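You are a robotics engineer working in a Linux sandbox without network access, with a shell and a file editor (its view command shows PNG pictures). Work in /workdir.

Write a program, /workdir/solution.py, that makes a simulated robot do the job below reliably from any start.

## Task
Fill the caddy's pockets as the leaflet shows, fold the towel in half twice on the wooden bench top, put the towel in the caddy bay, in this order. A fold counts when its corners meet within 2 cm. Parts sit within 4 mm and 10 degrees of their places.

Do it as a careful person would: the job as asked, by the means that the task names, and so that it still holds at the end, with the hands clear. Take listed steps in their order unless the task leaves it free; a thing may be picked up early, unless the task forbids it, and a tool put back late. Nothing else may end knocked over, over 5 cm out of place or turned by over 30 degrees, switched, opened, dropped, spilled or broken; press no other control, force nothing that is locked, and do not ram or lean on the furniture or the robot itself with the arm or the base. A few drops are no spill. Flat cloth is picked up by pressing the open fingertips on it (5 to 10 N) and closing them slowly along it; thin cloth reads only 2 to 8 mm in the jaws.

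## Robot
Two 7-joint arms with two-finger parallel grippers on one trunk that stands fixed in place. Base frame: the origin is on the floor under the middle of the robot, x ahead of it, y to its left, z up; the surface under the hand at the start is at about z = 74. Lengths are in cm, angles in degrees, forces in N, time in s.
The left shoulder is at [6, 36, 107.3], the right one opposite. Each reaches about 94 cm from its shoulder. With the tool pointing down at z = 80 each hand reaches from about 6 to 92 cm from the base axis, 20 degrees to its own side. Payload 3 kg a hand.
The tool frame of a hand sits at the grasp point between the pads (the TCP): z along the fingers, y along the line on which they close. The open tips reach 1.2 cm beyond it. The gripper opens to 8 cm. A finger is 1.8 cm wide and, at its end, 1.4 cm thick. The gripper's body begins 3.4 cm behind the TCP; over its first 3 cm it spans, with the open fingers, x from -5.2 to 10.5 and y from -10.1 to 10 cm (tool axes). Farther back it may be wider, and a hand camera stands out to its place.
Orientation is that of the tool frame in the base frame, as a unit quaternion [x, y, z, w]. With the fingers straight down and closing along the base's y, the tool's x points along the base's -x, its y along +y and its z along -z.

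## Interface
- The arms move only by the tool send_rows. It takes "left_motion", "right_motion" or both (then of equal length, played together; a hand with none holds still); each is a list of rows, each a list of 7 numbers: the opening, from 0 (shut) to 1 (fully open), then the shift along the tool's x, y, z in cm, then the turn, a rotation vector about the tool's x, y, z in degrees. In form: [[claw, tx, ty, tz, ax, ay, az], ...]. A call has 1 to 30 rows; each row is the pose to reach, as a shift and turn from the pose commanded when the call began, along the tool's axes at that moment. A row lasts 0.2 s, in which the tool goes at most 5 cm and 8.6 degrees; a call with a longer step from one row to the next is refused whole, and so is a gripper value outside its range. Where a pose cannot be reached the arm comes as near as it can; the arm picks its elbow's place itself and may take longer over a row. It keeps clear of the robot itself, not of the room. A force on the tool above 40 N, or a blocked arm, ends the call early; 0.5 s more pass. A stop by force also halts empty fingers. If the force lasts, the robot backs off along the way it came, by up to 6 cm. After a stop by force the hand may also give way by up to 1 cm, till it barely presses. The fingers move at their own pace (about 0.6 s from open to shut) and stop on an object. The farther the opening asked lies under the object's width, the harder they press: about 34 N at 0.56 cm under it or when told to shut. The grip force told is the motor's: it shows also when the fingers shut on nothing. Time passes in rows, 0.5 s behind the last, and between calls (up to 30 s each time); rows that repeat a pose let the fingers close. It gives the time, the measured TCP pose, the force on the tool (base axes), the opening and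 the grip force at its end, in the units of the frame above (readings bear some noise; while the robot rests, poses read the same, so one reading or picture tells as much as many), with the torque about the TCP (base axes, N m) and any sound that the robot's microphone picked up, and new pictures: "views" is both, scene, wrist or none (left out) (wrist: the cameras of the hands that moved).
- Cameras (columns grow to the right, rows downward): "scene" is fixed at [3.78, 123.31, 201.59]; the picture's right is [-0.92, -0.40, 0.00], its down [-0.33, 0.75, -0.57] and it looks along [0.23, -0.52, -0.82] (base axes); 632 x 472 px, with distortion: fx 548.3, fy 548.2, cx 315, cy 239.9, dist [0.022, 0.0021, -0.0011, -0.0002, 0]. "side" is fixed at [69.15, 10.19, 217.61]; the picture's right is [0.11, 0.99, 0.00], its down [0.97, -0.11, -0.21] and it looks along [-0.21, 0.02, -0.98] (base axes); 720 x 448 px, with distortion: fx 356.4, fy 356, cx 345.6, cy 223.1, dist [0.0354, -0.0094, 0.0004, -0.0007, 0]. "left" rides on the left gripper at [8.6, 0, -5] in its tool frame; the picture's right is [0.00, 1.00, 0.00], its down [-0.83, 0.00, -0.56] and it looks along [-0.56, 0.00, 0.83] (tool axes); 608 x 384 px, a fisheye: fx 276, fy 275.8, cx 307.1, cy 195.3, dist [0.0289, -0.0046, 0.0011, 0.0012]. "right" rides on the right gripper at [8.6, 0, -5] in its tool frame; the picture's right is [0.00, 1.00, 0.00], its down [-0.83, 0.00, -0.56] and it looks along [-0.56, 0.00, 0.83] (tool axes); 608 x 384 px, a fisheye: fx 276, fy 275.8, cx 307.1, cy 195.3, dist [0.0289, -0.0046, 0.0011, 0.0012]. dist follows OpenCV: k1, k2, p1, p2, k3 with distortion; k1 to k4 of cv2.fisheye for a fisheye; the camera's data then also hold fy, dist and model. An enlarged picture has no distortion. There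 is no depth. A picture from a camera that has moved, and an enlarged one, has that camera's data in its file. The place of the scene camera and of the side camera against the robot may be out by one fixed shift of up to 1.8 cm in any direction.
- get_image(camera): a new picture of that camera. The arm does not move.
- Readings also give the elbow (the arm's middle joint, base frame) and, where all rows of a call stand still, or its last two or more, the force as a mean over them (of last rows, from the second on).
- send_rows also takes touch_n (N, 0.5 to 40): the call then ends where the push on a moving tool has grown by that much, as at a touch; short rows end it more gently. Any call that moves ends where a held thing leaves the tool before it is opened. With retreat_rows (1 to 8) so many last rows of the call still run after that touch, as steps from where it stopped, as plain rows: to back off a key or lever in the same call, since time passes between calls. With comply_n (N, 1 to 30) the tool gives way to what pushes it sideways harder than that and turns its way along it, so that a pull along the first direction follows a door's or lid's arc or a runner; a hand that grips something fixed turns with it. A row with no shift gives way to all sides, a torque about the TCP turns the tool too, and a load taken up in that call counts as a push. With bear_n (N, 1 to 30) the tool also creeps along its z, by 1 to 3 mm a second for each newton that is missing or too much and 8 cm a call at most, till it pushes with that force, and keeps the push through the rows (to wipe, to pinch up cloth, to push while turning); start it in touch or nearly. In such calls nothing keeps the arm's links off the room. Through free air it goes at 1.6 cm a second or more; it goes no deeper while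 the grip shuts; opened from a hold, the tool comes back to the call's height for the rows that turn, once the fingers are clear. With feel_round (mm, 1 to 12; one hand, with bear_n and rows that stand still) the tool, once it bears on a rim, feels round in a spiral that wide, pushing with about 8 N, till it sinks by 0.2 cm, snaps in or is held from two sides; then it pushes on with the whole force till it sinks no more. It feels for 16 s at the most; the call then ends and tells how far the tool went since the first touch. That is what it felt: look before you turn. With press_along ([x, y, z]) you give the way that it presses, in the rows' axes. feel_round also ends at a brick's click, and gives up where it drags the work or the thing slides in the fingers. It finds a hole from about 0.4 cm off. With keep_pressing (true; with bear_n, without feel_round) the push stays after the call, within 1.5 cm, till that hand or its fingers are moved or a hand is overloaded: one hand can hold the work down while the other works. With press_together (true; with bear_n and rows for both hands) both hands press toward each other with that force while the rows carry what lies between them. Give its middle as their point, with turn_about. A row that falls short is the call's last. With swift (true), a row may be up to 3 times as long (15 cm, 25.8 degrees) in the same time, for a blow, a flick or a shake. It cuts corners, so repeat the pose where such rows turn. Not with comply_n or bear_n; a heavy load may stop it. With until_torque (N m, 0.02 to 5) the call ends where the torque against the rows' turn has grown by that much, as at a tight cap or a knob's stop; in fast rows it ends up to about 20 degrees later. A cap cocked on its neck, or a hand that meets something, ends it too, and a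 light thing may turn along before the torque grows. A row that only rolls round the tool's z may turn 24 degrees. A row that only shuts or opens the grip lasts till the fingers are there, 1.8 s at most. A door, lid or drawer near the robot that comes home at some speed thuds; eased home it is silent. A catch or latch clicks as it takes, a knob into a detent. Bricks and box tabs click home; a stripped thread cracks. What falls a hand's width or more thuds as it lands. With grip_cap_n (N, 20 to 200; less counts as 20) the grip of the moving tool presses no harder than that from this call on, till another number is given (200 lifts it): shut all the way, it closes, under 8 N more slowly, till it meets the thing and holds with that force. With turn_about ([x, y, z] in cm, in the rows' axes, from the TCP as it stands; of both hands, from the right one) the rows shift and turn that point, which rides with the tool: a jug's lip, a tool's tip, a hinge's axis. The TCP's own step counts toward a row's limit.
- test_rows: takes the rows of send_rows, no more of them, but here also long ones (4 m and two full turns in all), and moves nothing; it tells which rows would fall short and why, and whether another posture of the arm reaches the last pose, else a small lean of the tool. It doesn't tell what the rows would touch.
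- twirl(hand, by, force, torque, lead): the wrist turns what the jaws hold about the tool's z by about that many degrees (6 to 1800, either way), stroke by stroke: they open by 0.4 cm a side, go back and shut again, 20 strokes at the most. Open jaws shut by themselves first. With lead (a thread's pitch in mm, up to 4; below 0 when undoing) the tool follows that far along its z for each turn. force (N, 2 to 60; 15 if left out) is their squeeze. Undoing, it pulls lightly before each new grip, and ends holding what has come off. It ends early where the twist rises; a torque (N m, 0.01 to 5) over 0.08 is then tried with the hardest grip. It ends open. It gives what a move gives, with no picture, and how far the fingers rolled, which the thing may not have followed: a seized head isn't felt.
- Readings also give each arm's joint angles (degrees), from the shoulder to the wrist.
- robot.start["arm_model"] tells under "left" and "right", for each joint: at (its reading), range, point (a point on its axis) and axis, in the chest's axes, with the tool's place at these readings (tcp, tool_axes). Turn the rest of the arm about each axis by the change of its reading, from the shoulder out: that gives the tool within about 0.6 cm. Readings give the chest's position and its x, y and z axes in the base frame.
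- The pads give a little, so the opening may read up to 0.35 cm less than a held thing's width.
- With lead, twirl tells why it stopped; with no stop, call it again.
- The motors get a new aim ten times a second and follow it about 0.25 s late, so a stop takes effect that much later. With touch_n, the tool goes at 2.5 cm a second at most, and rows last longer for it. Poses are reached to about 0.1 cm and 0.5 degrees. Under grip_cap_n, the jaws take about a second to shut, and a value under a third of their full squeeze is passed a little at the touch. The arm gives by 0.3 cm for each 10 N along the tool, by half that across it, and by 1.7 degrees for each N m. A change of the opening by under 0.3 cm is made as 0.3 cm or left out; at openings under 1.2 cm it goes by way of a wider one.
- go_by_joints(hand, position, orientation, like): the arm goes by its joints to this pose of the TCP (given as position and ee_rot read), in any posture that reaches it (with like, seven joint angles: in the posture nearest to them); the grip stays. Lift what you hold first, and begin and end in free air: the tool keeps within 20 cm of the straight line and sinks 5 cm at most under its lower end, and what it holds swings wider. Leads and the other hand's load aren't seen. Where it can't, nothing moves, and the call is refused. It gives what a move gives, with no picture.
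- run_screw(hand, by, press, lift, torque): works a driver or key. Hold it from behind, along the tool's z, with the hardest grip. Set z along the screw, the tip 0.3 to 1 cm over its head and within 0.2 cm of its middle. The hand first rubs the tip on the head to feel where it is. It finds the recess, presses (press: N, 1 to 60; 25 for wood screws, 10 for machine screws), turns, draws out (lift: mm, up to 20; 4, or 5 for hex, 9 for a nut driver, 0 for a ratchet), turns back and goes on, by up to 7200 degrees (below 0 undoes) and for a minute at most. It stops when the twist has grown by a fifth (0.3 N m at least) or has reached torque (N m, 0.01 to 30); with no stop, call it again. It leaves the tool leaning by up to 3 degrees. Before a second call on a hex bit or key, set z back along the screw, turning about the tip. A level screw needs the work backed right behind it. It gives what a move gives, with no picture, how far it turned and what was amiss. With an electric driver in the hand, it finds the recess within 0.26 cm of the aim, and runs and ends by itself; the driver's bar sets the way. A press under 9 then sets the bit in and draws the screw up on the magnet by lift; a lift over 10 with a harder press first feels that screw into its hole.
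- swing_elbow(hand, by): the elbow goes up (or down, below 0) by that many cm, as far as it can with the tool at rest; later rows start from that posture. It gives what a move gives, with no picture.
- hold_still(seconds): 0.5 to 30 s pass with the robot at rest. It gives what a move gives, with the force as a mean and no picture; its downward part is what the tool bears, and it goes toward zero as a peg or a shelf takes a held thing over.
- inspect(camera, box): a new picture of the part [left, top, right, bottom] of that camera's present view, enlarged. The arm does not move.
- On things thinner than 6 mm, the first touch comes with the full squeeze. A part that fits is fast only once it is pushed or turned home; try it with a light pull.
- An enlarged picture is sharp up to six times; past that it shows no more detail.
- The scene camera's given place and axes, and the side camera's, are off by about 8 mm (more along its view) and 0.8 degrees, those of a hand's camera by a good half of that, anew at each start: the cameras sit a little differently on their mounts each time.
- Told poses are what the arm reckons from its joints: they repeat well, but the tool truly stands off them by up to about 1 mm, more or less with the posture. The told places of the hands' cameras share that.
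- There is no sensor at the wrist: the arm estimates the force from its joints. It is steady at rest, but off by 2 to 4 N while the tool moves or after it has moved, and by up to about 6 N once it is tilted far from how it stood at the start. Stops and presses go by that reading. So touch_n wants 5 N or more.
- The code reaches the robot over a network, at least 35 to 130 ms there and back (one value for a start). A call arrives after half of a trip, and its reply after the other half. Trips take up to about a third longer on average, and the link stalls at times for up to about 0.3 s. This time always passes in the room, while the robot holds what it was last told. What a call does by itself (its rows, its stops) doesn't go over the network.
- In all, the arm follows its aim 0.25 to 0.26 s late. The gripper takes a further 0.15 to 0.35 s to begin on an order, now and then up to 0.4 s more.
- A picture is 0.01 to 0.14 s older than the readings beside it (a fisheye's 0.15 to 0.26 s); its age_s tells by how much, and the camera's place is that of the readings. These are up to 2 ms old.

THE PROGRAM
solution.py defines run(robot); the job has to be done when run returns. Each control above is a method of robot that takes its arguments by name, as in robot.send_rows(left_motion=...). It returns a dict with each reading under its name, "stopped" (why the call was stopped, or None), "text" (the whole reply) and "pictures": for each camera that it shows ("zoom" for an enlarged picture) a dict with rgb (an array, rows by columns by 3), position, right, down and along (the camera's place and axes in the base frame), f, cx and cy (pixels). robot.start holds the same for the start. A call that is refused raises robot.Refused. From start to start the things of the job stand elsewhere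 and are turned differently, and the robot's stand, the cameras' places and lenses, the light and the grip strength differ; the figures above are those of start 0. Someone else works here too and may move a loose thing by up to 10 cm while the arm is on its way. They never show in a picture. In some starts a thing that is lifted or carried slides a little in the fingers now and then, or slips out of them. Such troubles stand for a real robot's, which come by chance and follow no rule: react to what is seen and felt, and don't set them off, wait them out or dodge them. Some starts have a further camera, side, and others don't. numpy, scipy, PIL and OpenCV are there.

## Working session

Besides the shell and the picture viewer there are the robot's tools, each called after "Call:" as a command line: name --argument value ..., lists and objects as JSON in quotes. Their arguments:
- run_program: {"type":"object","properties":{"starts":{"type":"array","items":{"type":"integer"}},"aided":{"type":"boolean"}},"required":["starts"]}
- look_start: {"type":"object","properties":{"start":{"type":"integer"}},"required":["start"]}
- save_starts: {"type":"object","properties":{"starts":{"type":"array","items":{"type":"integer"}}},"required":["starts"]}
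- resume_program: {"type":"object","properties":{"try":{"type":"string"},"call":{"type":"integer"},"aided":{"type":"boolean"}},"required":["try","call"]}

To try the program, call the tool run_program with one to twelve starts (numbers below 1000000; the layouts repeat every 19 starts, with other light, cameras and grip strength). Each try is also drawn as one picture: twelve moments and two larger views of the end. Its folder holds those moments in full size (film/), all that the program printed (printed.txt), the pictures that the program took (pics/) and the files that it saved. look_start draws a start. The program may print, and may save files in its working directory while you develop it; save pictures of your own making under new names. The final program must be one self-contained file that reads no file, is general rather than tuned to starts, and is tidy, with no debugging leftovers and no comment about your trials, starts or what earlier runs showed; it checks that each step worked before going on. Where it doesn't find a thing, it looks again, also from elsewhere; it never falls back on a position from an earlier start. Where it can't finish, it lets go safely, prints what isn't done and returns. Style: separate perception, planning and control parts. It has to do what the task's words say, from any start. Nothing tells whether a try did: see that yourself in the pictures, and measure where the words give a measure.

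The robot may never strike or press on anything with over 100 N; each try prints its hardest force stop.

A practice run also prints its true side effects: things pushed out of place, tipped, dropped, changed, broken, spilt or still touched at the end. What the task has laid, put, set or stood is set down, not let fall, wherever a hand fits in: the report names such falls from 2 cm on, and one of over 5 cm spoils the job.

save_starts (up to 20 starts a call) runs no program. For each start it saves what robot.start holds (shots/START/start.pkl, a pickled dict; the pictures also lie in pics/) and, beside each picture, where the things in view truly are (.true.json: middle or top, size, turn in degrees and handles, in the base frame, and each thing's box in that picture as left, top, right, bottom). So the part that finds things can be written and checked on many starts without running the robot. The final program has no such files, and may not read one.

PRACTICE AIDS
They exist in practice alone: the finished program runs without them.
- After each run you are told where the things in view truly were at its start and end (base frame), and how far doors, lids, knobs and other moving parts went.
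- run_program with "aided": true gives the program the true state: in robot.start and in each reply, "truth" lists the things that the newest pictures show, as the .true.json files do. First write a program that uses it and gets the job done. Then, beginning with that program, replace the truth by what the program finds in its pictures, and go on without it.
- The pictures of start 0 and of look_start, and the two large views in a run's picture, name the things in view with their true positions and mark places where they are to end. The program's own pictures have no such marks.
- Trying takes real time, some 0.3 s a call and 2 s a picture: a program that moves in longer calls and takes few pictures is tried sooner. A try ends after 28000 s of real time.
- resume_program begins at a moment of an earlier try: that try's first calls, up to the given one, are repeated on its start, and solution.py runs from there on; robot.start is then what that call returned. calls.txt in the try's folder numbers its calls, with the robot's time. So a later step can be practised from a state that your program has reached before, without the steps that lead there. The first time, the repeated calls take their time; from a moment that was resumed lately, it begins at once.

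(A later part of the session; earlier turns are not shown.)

```bash
cd /workdir; cat > lg.py <<'E'
import sys,re
run=sys.argv[1]; mode=sys.argv[2]
for s in sys.argv[3:]:
    print('\n==',s,end=' ')
    on=mode!='f'
    for l in open(f'runs/{run}_start{s}/log.txt'):
        l=re.sub(r'^\[\d+\] ','',l.rstrip()).replace('np.float64','').replace(', ',',')
        l=re.sub(r' +',' ',l).replace('[ ','[').replace(' ]',']')
        if l.startswith('SPREAD'): on=True
        if mode=='s' and l.startswith('SPREAD'): print(l); break
        if not on or l.startswith('prepared'): continue
        if l.startswith('#'):
            if mode=='a': print(l[:260])
            else: print(l.split()[0],end=' ')
        elif l.startswith('sweep'): print(re.sub(r' lean [0-3] ',' ',re.sub(r'\[(\d+)\.\d* (\d+)\.\d*\]',r'\1,\2',l[6:])).replace('left','L').replace('right','R').replace('yaw ','y'),end=' ')
        elif l.startswith('stretched'): m=re.findall(r'\(([\d.]+),',l); print('SPAN',m[-1] if m else '',end=' ')
        elif l.startswith('round'): print('\n '+l[6:].replace('None False','-'),end=' ')
        elif l.startswith(('put','choice','trail')): print(l[:70],end=' ')
        else: print('\n  '+l[:250],end=' ')
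E
python lg.py 090 f 38 42 46 47 48 49 53
```

```text
== 38 
  SPREAD 437.0 L 48,65 y-92 w0.38 R 46,29 y88 w0.32 #36 
  @ sheet [42.19 44.95] h92 size [39.02 14.3] notch [1.44 0.28 1.76 1.29] area 514 | pairs 1.8 2.5 max 40.7 [36.2,65.1] [[0.0,0.0,0.5],[0.7,-1.6,0.1],[0.7,-40.7,0.1],[1.0,-38.7,1.5]] L 49,45 y2 w0.24 
  clamped 0.38 #37 
  @ sheet [45.25 55.81] h4 size [20.11 13.56] notch [0.41 0.47 0.59 0.85] area 269 | pairs 1.2 2.5 max 2.5 [35.8,62.0] [[0.0,0.0,0.1],[-0.7,-1.0,0.1],[-1.0,-0.2,0.1],[0.7,-0.5,1.9]] 
  caddy [0.12 -0.19 0.] 0.82 L 55,56 y-86 w0.66 #38 
  @ sheet [50.34 10.75] h9 size [20.28 13.9] notch [0.48 1.54 0.85 1.79] area 263 | pairs 1.7 3.8 max 3.8 [39.4,16.3] [[0.0,0.0,0.7],[0.0,-1.7,0.8],[0.4,-3.5,2.2],[3.3,-1.0,2.3]] 
== 42 
  SPREAD 225.9 L 47,65 y-89 w0.19 R 47,29 y91 w0.55 #17 
  @ sheet [42.81 45.08] h90 size [39.85 13.63] notch [0.91 0.1 1.28 1.86] area 532 | pairs 1.2 1.7 max 40.3 [37.0,24.8] [[0.0,0.0,0.1],[-0.5,1.1,0.3],[0.3,40.3,0.7],[0.1,38.7,0.1]] L 49,45 y-0 w0.5 
  clamped 0.38 #18 
  @ sheet [45.84 55.76] h2 size [19.88 13.86] notch [0.39 0.49 0.75 0.51] area 274 | pairs 0.6 0.7 max 1.3 [35.9,62.4] [[0.0,0.0,0.1],[0.5,0.0,0.4],[0.4,-0.6,0.1],[0.3,-1.3,0.3]] 
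  caddy [-0.03 -0.18 0.] 0.85 L 55,56 y-88 w0.82 #19 
  @ sheet [49.63 11.91] h7 size [19.91 14.33] notch [2.35 1.01 1.28 0.56] area 271 | pairs 1.4 4.2 max 5.1 [41.4,18.6] [[0.0,0.0,0.7],[1.0,-0.6,1.4],[-2.5,-4.2,0.7],[-0.2,-0.7,0.7]] 
== 46 
  SPREAD 187.6 L 54,52 y-94 w0.25 R 52,16 y86 w0.28 #11 
  @ sheet [42.35 34.57] h91 size [38.67 14.82] notch [1.5 0.54 1.96 1.37] area 508 | pairs 1.0 0.8 max 39.5 [37.2,53.7] [[0.0,0.0,0.1],[-0.3,1.0,0.1],[-0.5,-38.3,1.4],[0.3,-38.5,1.3]] 
   237.6 stopped in row 3 (left hand): the force on the tool passed i l [49.68 34.63 75.23] F[0.3 1.4 -0.8] w4.77 [[0.22,0.16]] L 49,34 y1 w0.0 #12 
  @ sheet [42.23 34.92] h0 size [14.55 38.55] notch [1.96 1.35 1.36 0.46] area 500 | pairs 1.0 0.8 max 39.5 [37.2,53.7] [[0.0,0.0,0.1],[-0.3,1.0,0.1],[-0.5,-38.3,1.4],[0.3,-38.5,1.3]] 
  caddy [0.14 -0.21 0.] 0.84 #13 
  @ sheet [42.2 34.18] h1 size [14.74 37.54] notch [2.25 1.83 1.11 0.8] area 485 | pairs 1.0 0.8 max 39.5 [37.2,53.7] [[0.0,0.0,0.1],[-0.3,1.0,0.1],[-0.5,-38.3,1.4],[0.3,-38.5,1.3]] 
== 47 
  SPREAD 396.4 L 48,73 y-100 w0.51 R 42,37 y80 lean 11 w0.54 #40 
  @ sheet [42.62 55.23] h91 size [39.19 14.46] notch [1.45 0.32 1.04 0.57] area 539 | pairs 1.1 2.0 max 39.7 [37.5,35.1] [[0.0,0.0,0.1],[-0.7,0.8,0.1],[-1.2,39.6,1.7],[0.2,38.3,1.0]] L 49,55 y1 w0.2 
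  clamped 0.37 #41 
  @ sheet [44.9 65.22] h6 size [20.09 13.57] notch [0.61 0.6 0.64 0.88] area 269 | pairs 0.9 1.8 max 1.8 [34.2,70.3] [[0.0,0.0,0.3],[0.8,0.4,0.2],[1.3,0.6,0.1],[0.3,-0.9,0.1]] 
  caddy [0.06 -0.19 0.] 0.86 L 54,66 y-84 w0.61 #42 
  @ sheet [49.97 21.94] h-4 size [19.31 17.06] notch [0.65 3.74 0.64 3.63] area 292 | pairs 1.2 5.1 max 6.7 [40.3,24.6] [[0.0,0.0,1.8],[1.1,0.3,1.4],[1.2,6.5,0.7],[0.5,1.4,0.8]] 
== 48 
  SPREAD 121.7 L 46,65 y-90 w0.24 R 46,29 y90 w0.28 #7 
  @ sheet [42.67 45.83] h90 size [38.63 14.27] notch [0.73 0.09 0.71 0.2] area 531 | pairs 0.7 0.4 max 39.4 [36.6,26.2] [[0.0,0.0,0.6],[-0.2,0.0,1.3],[-0.5,39.4,0.3],[-0.3,39.1,0.1]] L 49,45 y-0 w0.32 
  clamped 0.4 #8 
  @ sheet [45.59 55.82] h3 size [19.91 13.61] notch [0.34 0.18 0.42 0.74] area 270 | pairs 0.8 0.9 max 1.6 [35.6,62.0] [[0.0,0.0,0.8],[0.0,0.1,1.6],[0.4,0.4,0.1],[-0.3,-0.2,0.2]] 
  caddy [-0.03 -0.07 0.] 0.83 L 55,56 y-87 w0.56 #9 
  @ sheet [50.17 12.3] h0 size [19.94 15.] notch [1.86 0.61 1.19 1.22] area 285 | pairs 3.1 0.2 max 3.2 [40.2,18.1] [[0.0,0.0,1.2],[2.2,2.1,2.0],[0.0,0.1,0.7],[0.0,0.0,0.9]] 
== 49 
  SPREAD 120.3 
   134.4 stopped in row 12 (left hand): the held thing left the tool; l [51.77 65.59 75.43] F[0.4 0.5 0.] w0.56 r [51.76 29.88 75.49] F[1.1 -0.9 2.6] w0.56 [[0.19,0.25],[0.16,0.6]] L 51,65 y-90 w0.25 R 51,29 y90 lean 5 w0.25 #6 
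  @ sheet [42.96 45.1] h92 size [38.66 14.22] notch [1.16 0.02 0.98 0.33] area 518 | pairs 0.6 0.6 max 39.9 [37.4,24.9] [[0.0,0.0,0.1],[-0.4,0.2,0.5],[-1.1,39.9,0.3],[-0.6,39.6,0.1]] L 49,45 y2 w0.28 
  clamped 0.37 #7 
  @ sheet [45.73 56.26] h3 size [19.69 13.62] notch [0.35 0.24 0.33 0.65] area 267 | pairs 0.6 1.3 max 1.3 [35.3,62.1] [[0.0,0.0,0.3],[0.1,0.3,0.8],[0.7,0.4,0.1],[0.1,-0.8,0.2]] 
  caddy [0.48 -0.02 0.] 0.89 L 55,56 y-87 w0.78 #8 
  @ sheet [50.8 12.34] h4 size [19.98 14.06] notch [2.28 1.04 1.26 0.62] area 267 | pairs 0.7 4.0 max 4.0 [42.3,18.6] [[0.0,0.0,0.8],[-0.1,-0.4,1.4],[-2.7,-2.2,0.7],[0.1,0.6,0.7]] 
== 53 
  SPREAD 129.8 L 46,63 y-88 w0.3 R 48,27 y92 w0.3 #8 
  @ sheet [42.46 45.58] h91 size [39.13 14.19] notch [1.1 0.11 2.47 0.73] area 524 | pairs 0.9 2.7 max 40.1 [36.6,25.4] [[0.0,0.0,0.6],[-0.3,0.8,0.7],[1.1,40.1,1.0],[-0.2,37.9,0.1]] L 49,45 y1 w0.27 
  clamped 0.42 #9 
  @ sheet [46.69 53.66] h11 size [20.64 16.24] notch [0.69 3.22 1.54 3.3] area 296 | pairs 1.9 1.7 max 5.4 [35.2,59.4] [[0.0,0.0,0.9],[1.6,0.9,0.5],[1.8,-3.3,0.1],[0.7,-4.4,0.8]] 
  caddy [0.15 0.01 0.] 0.63 L 56,55 y-79 w0.34 #10 
  @ sheet [51.21 13.61] h11 size [19.21 15.44] notch [0.99 0.63 2.58 1.42] area 277 | pairs 2.0 1.8 max 4.5 [41.1,19.9] [[0.0,0.0,1.3],[1.8,0.8,1.1],[-0.5,-3.0,0.7],[1.1,-2.6,1.3]] 
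```

```bash
cd /workdir && ls && wc -l src/*.py
```

```text
__pycache__
build.py
cam.py
crop.py
dev.py
ed.py
ex.py
kin.py
lg.py
mk.sh
mont.py
old
pics
queue.txt
r_d1.py
r_d2.py
r_run.py
r_t1.py
r_t2.py
r_t3.py
r_x.py
runs
shots
solution.py
src
start0
t1.py
t10.py
t11.py
t12.py
t13.py
t14.py
t15.py
t16.py
t17.py
t18.py
t19.py
t2.py
t20.py
t21.py
t22.py
t23.py
t3.py
t4.py
t5.py
t6.py
t7.py
t8.py
t9.py
tab.py
tw.py
v
variant.txt
   123 src/a_head.py
   155 src/b_models.py
   287 src/c_view.py
   390 src/d_find.py
   152 src/d_towel.py
   316 src/e_plan.py
   132 src/e_towel.py
   125 src/f_control.py
   254 src/g_parts.py
   376 src/h_towel.py
     5 src/z_run.py
  2315 total
```

```bash
cd /workdir && cat src/h_towel.py
```

```text
# ======================================================================================
# Control: looking at the towel and handling it
# ======================================================================================

class Cloth:
    """The hands' ways with the towel. Places along y are told from the caddy's left wall."""

    def __init__(self, arms, scene):
        self.arms, self.scene, self.sweeper = arms, scene, {}
        self.relief = self.wall = None

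    # ---- looking

    def view_from(self, target, yaw, slant, distance):
        self.arms.go('left', self.raised('left', 18), viewpoint('left', target, yaw, slant, distance), opening=OPEN)
        return self.arms.look('left')

    def prepare(self):
        """Calibrate the left camera on the caddy, and map what stands around the towel."""
        arms, scene, views = self.arms, self.scene, []
        arms.go('right', self.raised('right', 22), PARKING['right'])
        for spot, *angles in (((0, 38, 0), 0, 20, 42), ((0, 6, 0), 20, 20, 38), ((0, 2, 2), -70, 35, 32),
                              ((2, 2, 2), -170, 12, 32), ((0, 45, 0), -110, 20, 40)):
            views.append(self.view_from(scene.caddy(spot), *angles))
            if len(views) == 1:
                balance_colours(views[0])
        scene.move_caddy(calibrate(views[:4], scene.caddy, scene.parts, inertia=60))
        scene.leaflet = find_leaflet(views, scene.caddy) or scene.leaflet
        map_benches(views, scene)
        towel = ndimage.binary_dilation(sum(find_towel([view], scene.caddy).mask for view in views[::4]), iterations=12)
        scene.clutter &= sample(np.float32(towel), (GROUND - BENCH_GRID[0, 0])[..., 1::-1] / CELL_CM) < 0.5
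        self.note_caddy(scene.caddy)
        LOG('prepared', scene.caddy, arms.mounts['left'].error, 'leaflet', scene.leaflet, 'wall', self.wall)  # DEV

    def note_caddy(self, pose):
        self.scene.move_caddy(pose)
        self.relief = Relief(self.scene, clutter_height=4.2)
        self.wall = pose(np.array([(-15.3, 14.2, 0), (15.3, 14.2, 0)]))[:, 1].max()

    def check_caddy(self):
        """Look whether the caddy is still where it was."""
        view = self.view_from(self.scene.caddy((0, 2, 0)), 0, 20, 38)
        caddy, share = refit_caddy([view], self.scene.caddy, self.scene.parts)
        if share < 0.3:
            caddy, share = refit_caddy([view], spot_caddy(view) or caddy, self.scene.parts, WIDE_SEARCH)
        LOG('caddy', caddy.p - self.scene.caddy.p, round(share, 2))  # DEV
        if share >= 0.3:
            self.note_caddy(caddy)

    def see(self, hand, height=0.0):
        view = self.arms.look(hand)
        outline = find_towel([view], self.scene.caddy, height)
        SHOW(self.arms, view, outline)  # DEV
        return outline

    def survey(self, y=22, yaws=(0, -90), height=0.0):
        """The towel's outline as the left camera shows it from some sides."""
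        if self.arms.reply['time_s'] > getattr(self, 'cap', 1e9): raise Stuck('time cap')  # DEV
        views = [self.view_from(self.spot(47, y, 0), yaw, 18, 42) for yaw in yaws]
        outline = find_towel(views, self.scene.caddy, height)
        SHOW(self.arms, views[0], outline)  # DEV
        return outline

    # ---- handling

    def spot(self, x, y, height):
        return vec(x, self.wall + y, TABLE + height)

    def holds(self, *hands):
        return all(self.arms.openings[hand] == 0 and 0.06 < self.arms.width(hand) < 2.0 for hand in hands)

    def moved(self, hand, shift):
        """A hand's pose after a shift, as upright as may be."""
        pose = self.arms.pose(hand)
        return cloth_pose(hand, pose.p + shift, yaw_and_lean(hand, pose)[0])

    def raised(self, hand, height):
        pose = self.arms.pose(hand)
        return self.moved(hand, Z * (TABLE + height - pose.p[2])) if pose.p[2] < TABLE + height else pose

    def lead(self, *stations, **options):
        """Lead the hands through stations, each a pose per hand. Tells whether they got there and still hold the cloth."""
        hands = stations[0]
        return (self.arms.follow({hand: [Step(station[hand]) for station in stations] for hand in hands}, **options)
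                and self.holds(*hands))

    def carry(self, hand, *poses, **options):
        return self.lead(*[{hand: pose} for pose in poses], **options)

    def hover(self, pinch):
        """Bring open jaws over their place, by way of a safe height."""
        above = cloth_pose(pinch.hand, pinch.point(lift=14), pinch.yaw)
        return self.arms.follow({pinch.hand: [Step(self.raised(pinch.hand, 14)), Step(above, pinch.opening)]})

    def sweep(self, *pinches, press=7):
        """Press the finger tips down and close them along the cloth. Tells whether each hand has got it."""
        arms = self.arms
        self.sweeper.update({p.hand: np.sign(p.turn[:, 1] @ p.way) for p in pinches})
        if not (arms.follow({p.hand: [Step(p.pose(lift=5), p.opening), Step(p.pose(lift=1.4))] for p in pinches}, speed=3)
                and arms.follow({p.hand: [Step(p.pose())] for p in pinches}, speed=0.6)):
            return False
        if not arms.follow({p.hand: [Step(rows=3), Step(p.pose(closed=1), 0.0, rows=10), Step()] for p in pinches}, bear_n=press):
            arms.follow({p.hand: [Step(opening=0.0), Step(rows=2)] for p in pinches})
        LOG('sweep', *[f'{p.hand} {p.edge[:2]} yaw {p.yaw:.0f} lean {angle_between(p.turn[:, 2], -Z):.0f} w{arms.width(p.hand)}' for p in pinches])  # DEV
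        return self.holds(*[p.hand for p in pinches])

    def release(self, *hands, toward=None):
        """Open the jaws with one finger standing still, and lift the hands off.

        The cloth falls flat toward the other finger: the one that swept it in, or that on a given side.
        """
        paths = {}
        for hand in hands:
            way = unit(self.arms.pose(hand).R[:, 1] * (1, 1, 0))
            way = way * (self.sweeper.get(hand, 1) if toward is None else np.sign(way @ toward))
            way = way * (self.arms.openings[hand] == 0)
            paths[hand] = [Step(self.moved(hand, 2.5 * way), 5.0, rows=4), Step(rows=2), Step(self.moved(hand, 3 * way + 9 * Z))]
        if not self.arms.follow(paths, speed=2.2):
            self.arms.follow({hand: [Step(opening=5.0), Step(self.raised(hand, 10))] for hand in hands}, speed=2.2)

    def withdraw(self, hand):
        """Take an empty hand out of the way; where it is hemmed in, by its joints."""
        aside = cloth_pose(hand, self.spot(40, 52 if hand == 'left' else -46, 28))
        if self.arms.go(hand, self.raised(hand, 16), aside):
            return
        inward = unit((SHOULDERS[hand] - self.arms.pose(hand).p) * (1, 1, 0))
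        self.arms.go(hand, self.arms.pose(hand).shifted(4 * inward + 6 * Z), self.moved(hand, 4 * inward + 16 * Z))
        if not (self.arms.go(hand, aside) or self.arms.go_by_joints(hand, aside)):
            raise Stuck(f'the {hand} arm is blocked')

    def put_down(self):
        """End with empty hands, the right one out of the way. What they still hold is trailed onto the bench."""
        arms = self.arms
        holder = next((hand for hand in HANDS if self.holds(hand)), None)
        if holder and arms.pose(holder).p[0] < BENCH_EDGE + 8:
            arms.follow({hand: [Step(self.moved(hand, 8 * X + 6 * Z))] for hand in HANDS if self.holds(hand)}, speed=3)
        other = 'left' if holder == 'right' else 'right'
        for hand in HANDS:
            if hand != holder and arms.openings[hand] == 0:
                self.release(hand)
        self.withdraw(other)
        if holder:
            LOG('put down', holder)  # DEV
            path = ((45, 10, 44), (50, 35, 4)) if holder == 'left' else ((44, 8, 40), (40, 8, 5))
            arms.go(holder, self.raised(holder, 14), *[cloth_pose(holder, self.spot(*point)) for point in path], speed=3)
            self.release(holder)
        if holder == 'right':
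            self.withdraw('right')


# ======================================================================================
# The job, second step: the towel is spread out
# ======================================================================================

class Spreading:
    """Hangs the towel from two corners and draws it onto the bench, until these share a long edge."""

    def __init__(self, cloth):
        self.cloth, self.arms, self.missed = cloth, cloth.arms, []

    def misses(self, corner):
        return sum(np.linalg.norm(corner.tip - spot) < 3 for spot in self.missed)

    def doubt(self, corner):
        """How unpromising a corner is to pinch, with the misses so far."""
        return corner.doubt + 0.8 * self.misses(corner)

    def take(self, hand, corners):
        """Pinch and lift the first of some corners that the hand can get at. Tells whether it holds."""
        cloth = self.cloth
        for corner in corners:
            step = 0.6 if self.misses(corner) % 2 else 0.2
            pinch = corner_pinch(hand, corner, cloth.relief, step)
            if pinch and cloth.hover(pinch):
                closer = cloth.see(hand).nearest(corner.tip, 2.5)
                pinch = closer and corner_pinch(hand, closer, cloth.relief, step) or pinch
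                if cloth.sweep(pinch) and cloth.carry(hand, cloth.raised(hand, 7), speed=2):
                    return True
                self.missed.append(corner.tip)
                cloth.release(hand)
                return False
        return False

    def take_top_layer(self, points):
        """Gather a ridge with the left hand at the first of some points that it can get at."""
        cloth = self.cloth
        pinches = (ridge_pinch('left', point, way, -45) for point in points for way in (X, Y))
        pinch = next((pinch for pinch in pinches if pinch.fits(cloth.relief)), None)
        if pinch and cloth.hover(pinch):
            if cloth.sweep(pinch, press=5) and cloth.carry('left', cloth.raised('left', 7), speed=2):
                return True
            cloth.release('left')
        return False

    def hand_over(self):
        """Trail the towel from the left hand, so that the right one can take a corner at its rear."""
        arms, cloth = self.arms, self.cloth
        way = turn(Z, 78) @ X
        lookout = cloth_pose('right', cloth.spot(38, -5, 24), pitch=-10)

        def along(distance, height):
            return cloth_pose('left', cloth.spot(38.5, 6, height) + distance * way, self.trail_yaw)

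        if not (cloth.carry('left', cloth.raised('left', 14), along(12, 44), along(-15, 49), speed=3.5)
                and arms.follow({'left': [Step(rows=3), Step(along(5, 29)), Step(along(25, 10))],
                                 'right': [Step(), Step(), Step(lookout, OPEN)]}, speed=2.5)):
            return False
        self.missed = []
        for distance in np.arange(27.5, 50, 2.5):
            outline = cloth.see('right')
            rear = outline.points[:, 1].min(initial=np.inf) - cloth.wall
            tips = [corner for corner in outline.corners if self.doubt(corner) < (2.5 if rear > 4 else 1.0)
                    and np.linalg.norm((corner.tip - arms.pose('left').p)[:2]) > 27]
            if self.take('right', sorted(tips, key=self.doubt)):
                return cloth.holds('left')
            if rear > 12 or not (arms.go('right', cloth.raised('right', 14), lookout)
                                 and cloth.carry('left', along(distance, 10), speed=1.5)):
                break
        return False

    def stretch(self):
        """Lift the towel between both hands and draw it taut. Returns the distance between them, or 0."""
        arms, cloth, y = self.arms, self.cloth, self.cloth.wall + 2
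        span = np.clip(np.linalg.norm(arms.pose('left').p - arms.pose('right').p) - 3, 23, 42)
        if not cloth.lead({hand: cloth.raised(hand, 12) for hand in HANDS}, abreast(39, y, 34, span), speed=4):
            return 0.0
        slack = arms.force('right')
        tr = []  # DEV
        while span < 47 and (arms.force('right') - slack)[1] < 2.5:
            span += 1.2
            if not (cloth.carry('left', abreast(39, y, 34, span)['left']) and cloth.holds('right')):
                return 0.0
            tr.append((round(float(span), 1), round(float((arms.force('right') - slack)[1]), 1)))  # DEV
        LOG('stretched', tr[-3:], len(tr), arms.width('left'), arms.width('right'))  # DEV
        return span - 1.0

    def lay(self):
        """Stretch the towel and draw it over the bench's near edge till it lies, with both hands low on its far side."""
        cloth, span = self.cloth, self.stretch()
        if span < 31:
            return False
        y = cloth.wall + max(22 - span / 2, 3.2)
        end = {hand: pose.shifted(Z * max(cloth.relief.lift_needed(pose(hand_points(0))) - 0.4, 0))
               for hand, pose in abreast(56.5, y, 2, span).items()}
        return (cloth.lead(abreast(38, y, 30, span), abreast(28.5, y, 27, span), abreast(28.5, y, 15, span), speed=3.5)
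                and cloth.lead(abreast(42, y, 6, span), end, speed=2.5))

    def change_corner(self):
        """The towel lies, held by the right hand: let the left one take the corner that is a long edge away."""
        held, left = (self.arms.pose(hand).p for hand in ('right', 'left'))
        self.cloth.release('left', toward=X)
        outline = self.cloth.survey(26, yaws=(-90,))

        def cost(corner):
            return corner.doubt + abs(np.linalg.norm((corner.tip - held)[:2]) - 35.5) / 4

        partners = [corner for corner in outline.corners if cost(corner) < 2.2 and np.linalg.norm(corner.tip - left) > 9]
        LOG('choice', [(corner, round(float(cost(corner)), 1)) for corner in partners])  # DEV
        return not near_edge(outline) and self.take('left', sorted(partners, key=cost))

    def lay_out(self):
        """Lay the towel out from both hands, a second time if they turn out to hold no long edge."""
        if not self.lay():
            return
        if not self.change_corner():
            self.cloth.release('right', toward=X)
        elif self.lay():
            self.cloth.release(*HANDS, toward=X)

    def run(self, loose=None):
        """Spread the towel out and return the pinches for its first fold. loose: where a folded one comes apart."""
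        cloth = self.cloth
        for _ in range(14):
            outline = cloth.survey()
            edge = None if loose is not None else near_edge(outline)
            pinches = edge and edge.flat_depth > 17 and edge.midline_pinches(cloth.relief)
            LOG('round', self.arms.reply['time_s'], edge and (edge.left, edge.right), bool(pinches))  # DEV
            if pinches:
                return pinches
            if edge and self.misses(edge.left) + self.misses(edge.right) == 0 and self.take('right', [edge.right]):
                held = self.take('left', [edge.left])
            elif loose is not None:
                held = self.take_top_layer(loose) and self.hand_over()
            else:
                held = ((self.take('left', sorted(outline.corners, key=self.doubt)) or self.take_top_layer(outline.inner_points()))
                        and self.hand_over())
            if held:
                self.lay_out()
            cloth.put_down()
            loose = None
        raise Stuck('the towel could not be spread out')


# ======================================================================================
# The job, last steps: the towel is folded twice and laid in the bay
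# ======================================================================================

class Folding:
    """Each fold is made by lifting the towel along the fold's line and drawing it over the bench's near edge."""

    def __init__(self, cloth):
        self.cloth, self.arms = cloth, cloth.arms

    def measure(self, y, near, height):
        outline = self.cloth.survey(y, height=height)
        sheet = Sheet(outline, near) if outline.area > 100 else None
        REL(self.arms, f'{sheet} area {outline.area:.0f}')  # DEV
        return sheet

    def fold_lengthwise(self, pinches):
        """Make the first fold with both hands. Tells whether the towel was laid down."""
        arms, cloth = self.arms, self.cloth
        if not (all(cloth.hover(pinch) for pinch in pinches) and cloth.sweep(*pinches)):
            cloth.release(*HANDS)
            return False
        span = np.linalg.norm(arms.pose('left').p - arms.pose('right').p)
        stations = [abreast(x, cloth.wall + 22 - span / 2, height, span)
                    for x, height in ((44, 18), (28, 18), (27.5, 7), (32, 3.5), (44, 3.2), (48, 2.2))]
        if not (cloth.lead({hand: cloth.raised(hand, 8) for hand in HANDS}, *stations[:2], speed=3)
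                and cloth.lead(*stations[2:], speed=2)):
            return False
        cloth.release(*HANDS, toward=X)
        return True

    def fold_across(self, strip):
        """Make the second fold with the left hand. Tells whether the towel was laid down.

        A first pinch on the crease raises both layers into a tent, whose faces the jaws then clamp nearer the middle.
        """
        arms, cloth = self.arms, self.cloth
        pinch = ridge_pinch('left', strip.spot(0, 1) - 0.1 * strip.across, -strip.along, 0)
        if not (pinch.fits(cloth.relief) and cloth.hover(pinch) and cloth.sweep(pinch)
                and cloth.carry('left', cloth.raised('left', 5.5), speed=1.0)):
            cloth.release('left')
            return False

        def astride(height):
            return cloth_pose('left', at_height(strip.middle + 2.3 * strip.across, height), pinch.yaw)

        arms.follow({'left': [Step(opening=OPEN, rows=5), Step()]})
        arms.go('left', cloth.raised('left', 7), astride(7), astride(TIP + 0.4), speed=1.2)
        arms.follow({'left': [Step(opening=0.0, rows=8), Step()]})
        LOG('clamped', arms.width('left'))  # DEV

        def over(x, height, yaw=-90, roll=0):
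            return cloth_pose('left', cloth.spot(x, 31, height), yaw, roll=roll)

        if not (cloth.holds('left')
                and cloth.carry('left', cloth.raised('left', 21), over(37, 21, -45), over(28, 21), speed=2, spin=5)
                and cloth.carry('left', over(28, 13), over(38, 5), over(47, 3.3, roll=22), over(52, 2.4, roll=22), speed=2)):
            return False
        cloth.release('left', toward=X)
        return True

    def stow(self, packet):
        """Lift the packet by its spine and draw it over the caddy's near wall into the bay."""
        arms, cloth, caddy = self.arms, self.cloth, self.cloth.scene.caddy
        pinch = Pinch('left', at_height(packet.spot(1, 0), 0.15), packet.along, yaw_along(packet.along, -90),
                      depth=6.2, margin=1.2, step=0.3)
        if not (pinch.fits(cloth.relief) and cloth.hover(pinch) and cloth.sweep(pinch)):
            cloth.release('left')
            return False

        def back(distance, height):
            return cloth_pose('left', at_height(pinch.point(1) - distance * packet.along, height), pinch.yaw)

        def over(x, height):
            return cloth_pose('left', caddy((x, 4, height)), heading(caddy.R[:, 0]) - 90)

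        if not (cloth.carry('left', back(1, 8), back(10, 24), speed=2) and cloth.carry('left', over(-19, 24), speed=2.5)
                and cloth.carry('left', over(-19, 16), over(-9, 8), over(1, 4.5), over(5.5, 3.0), speed=2)):
            return False
        cloth.release('left', toward=X)
        return True
```

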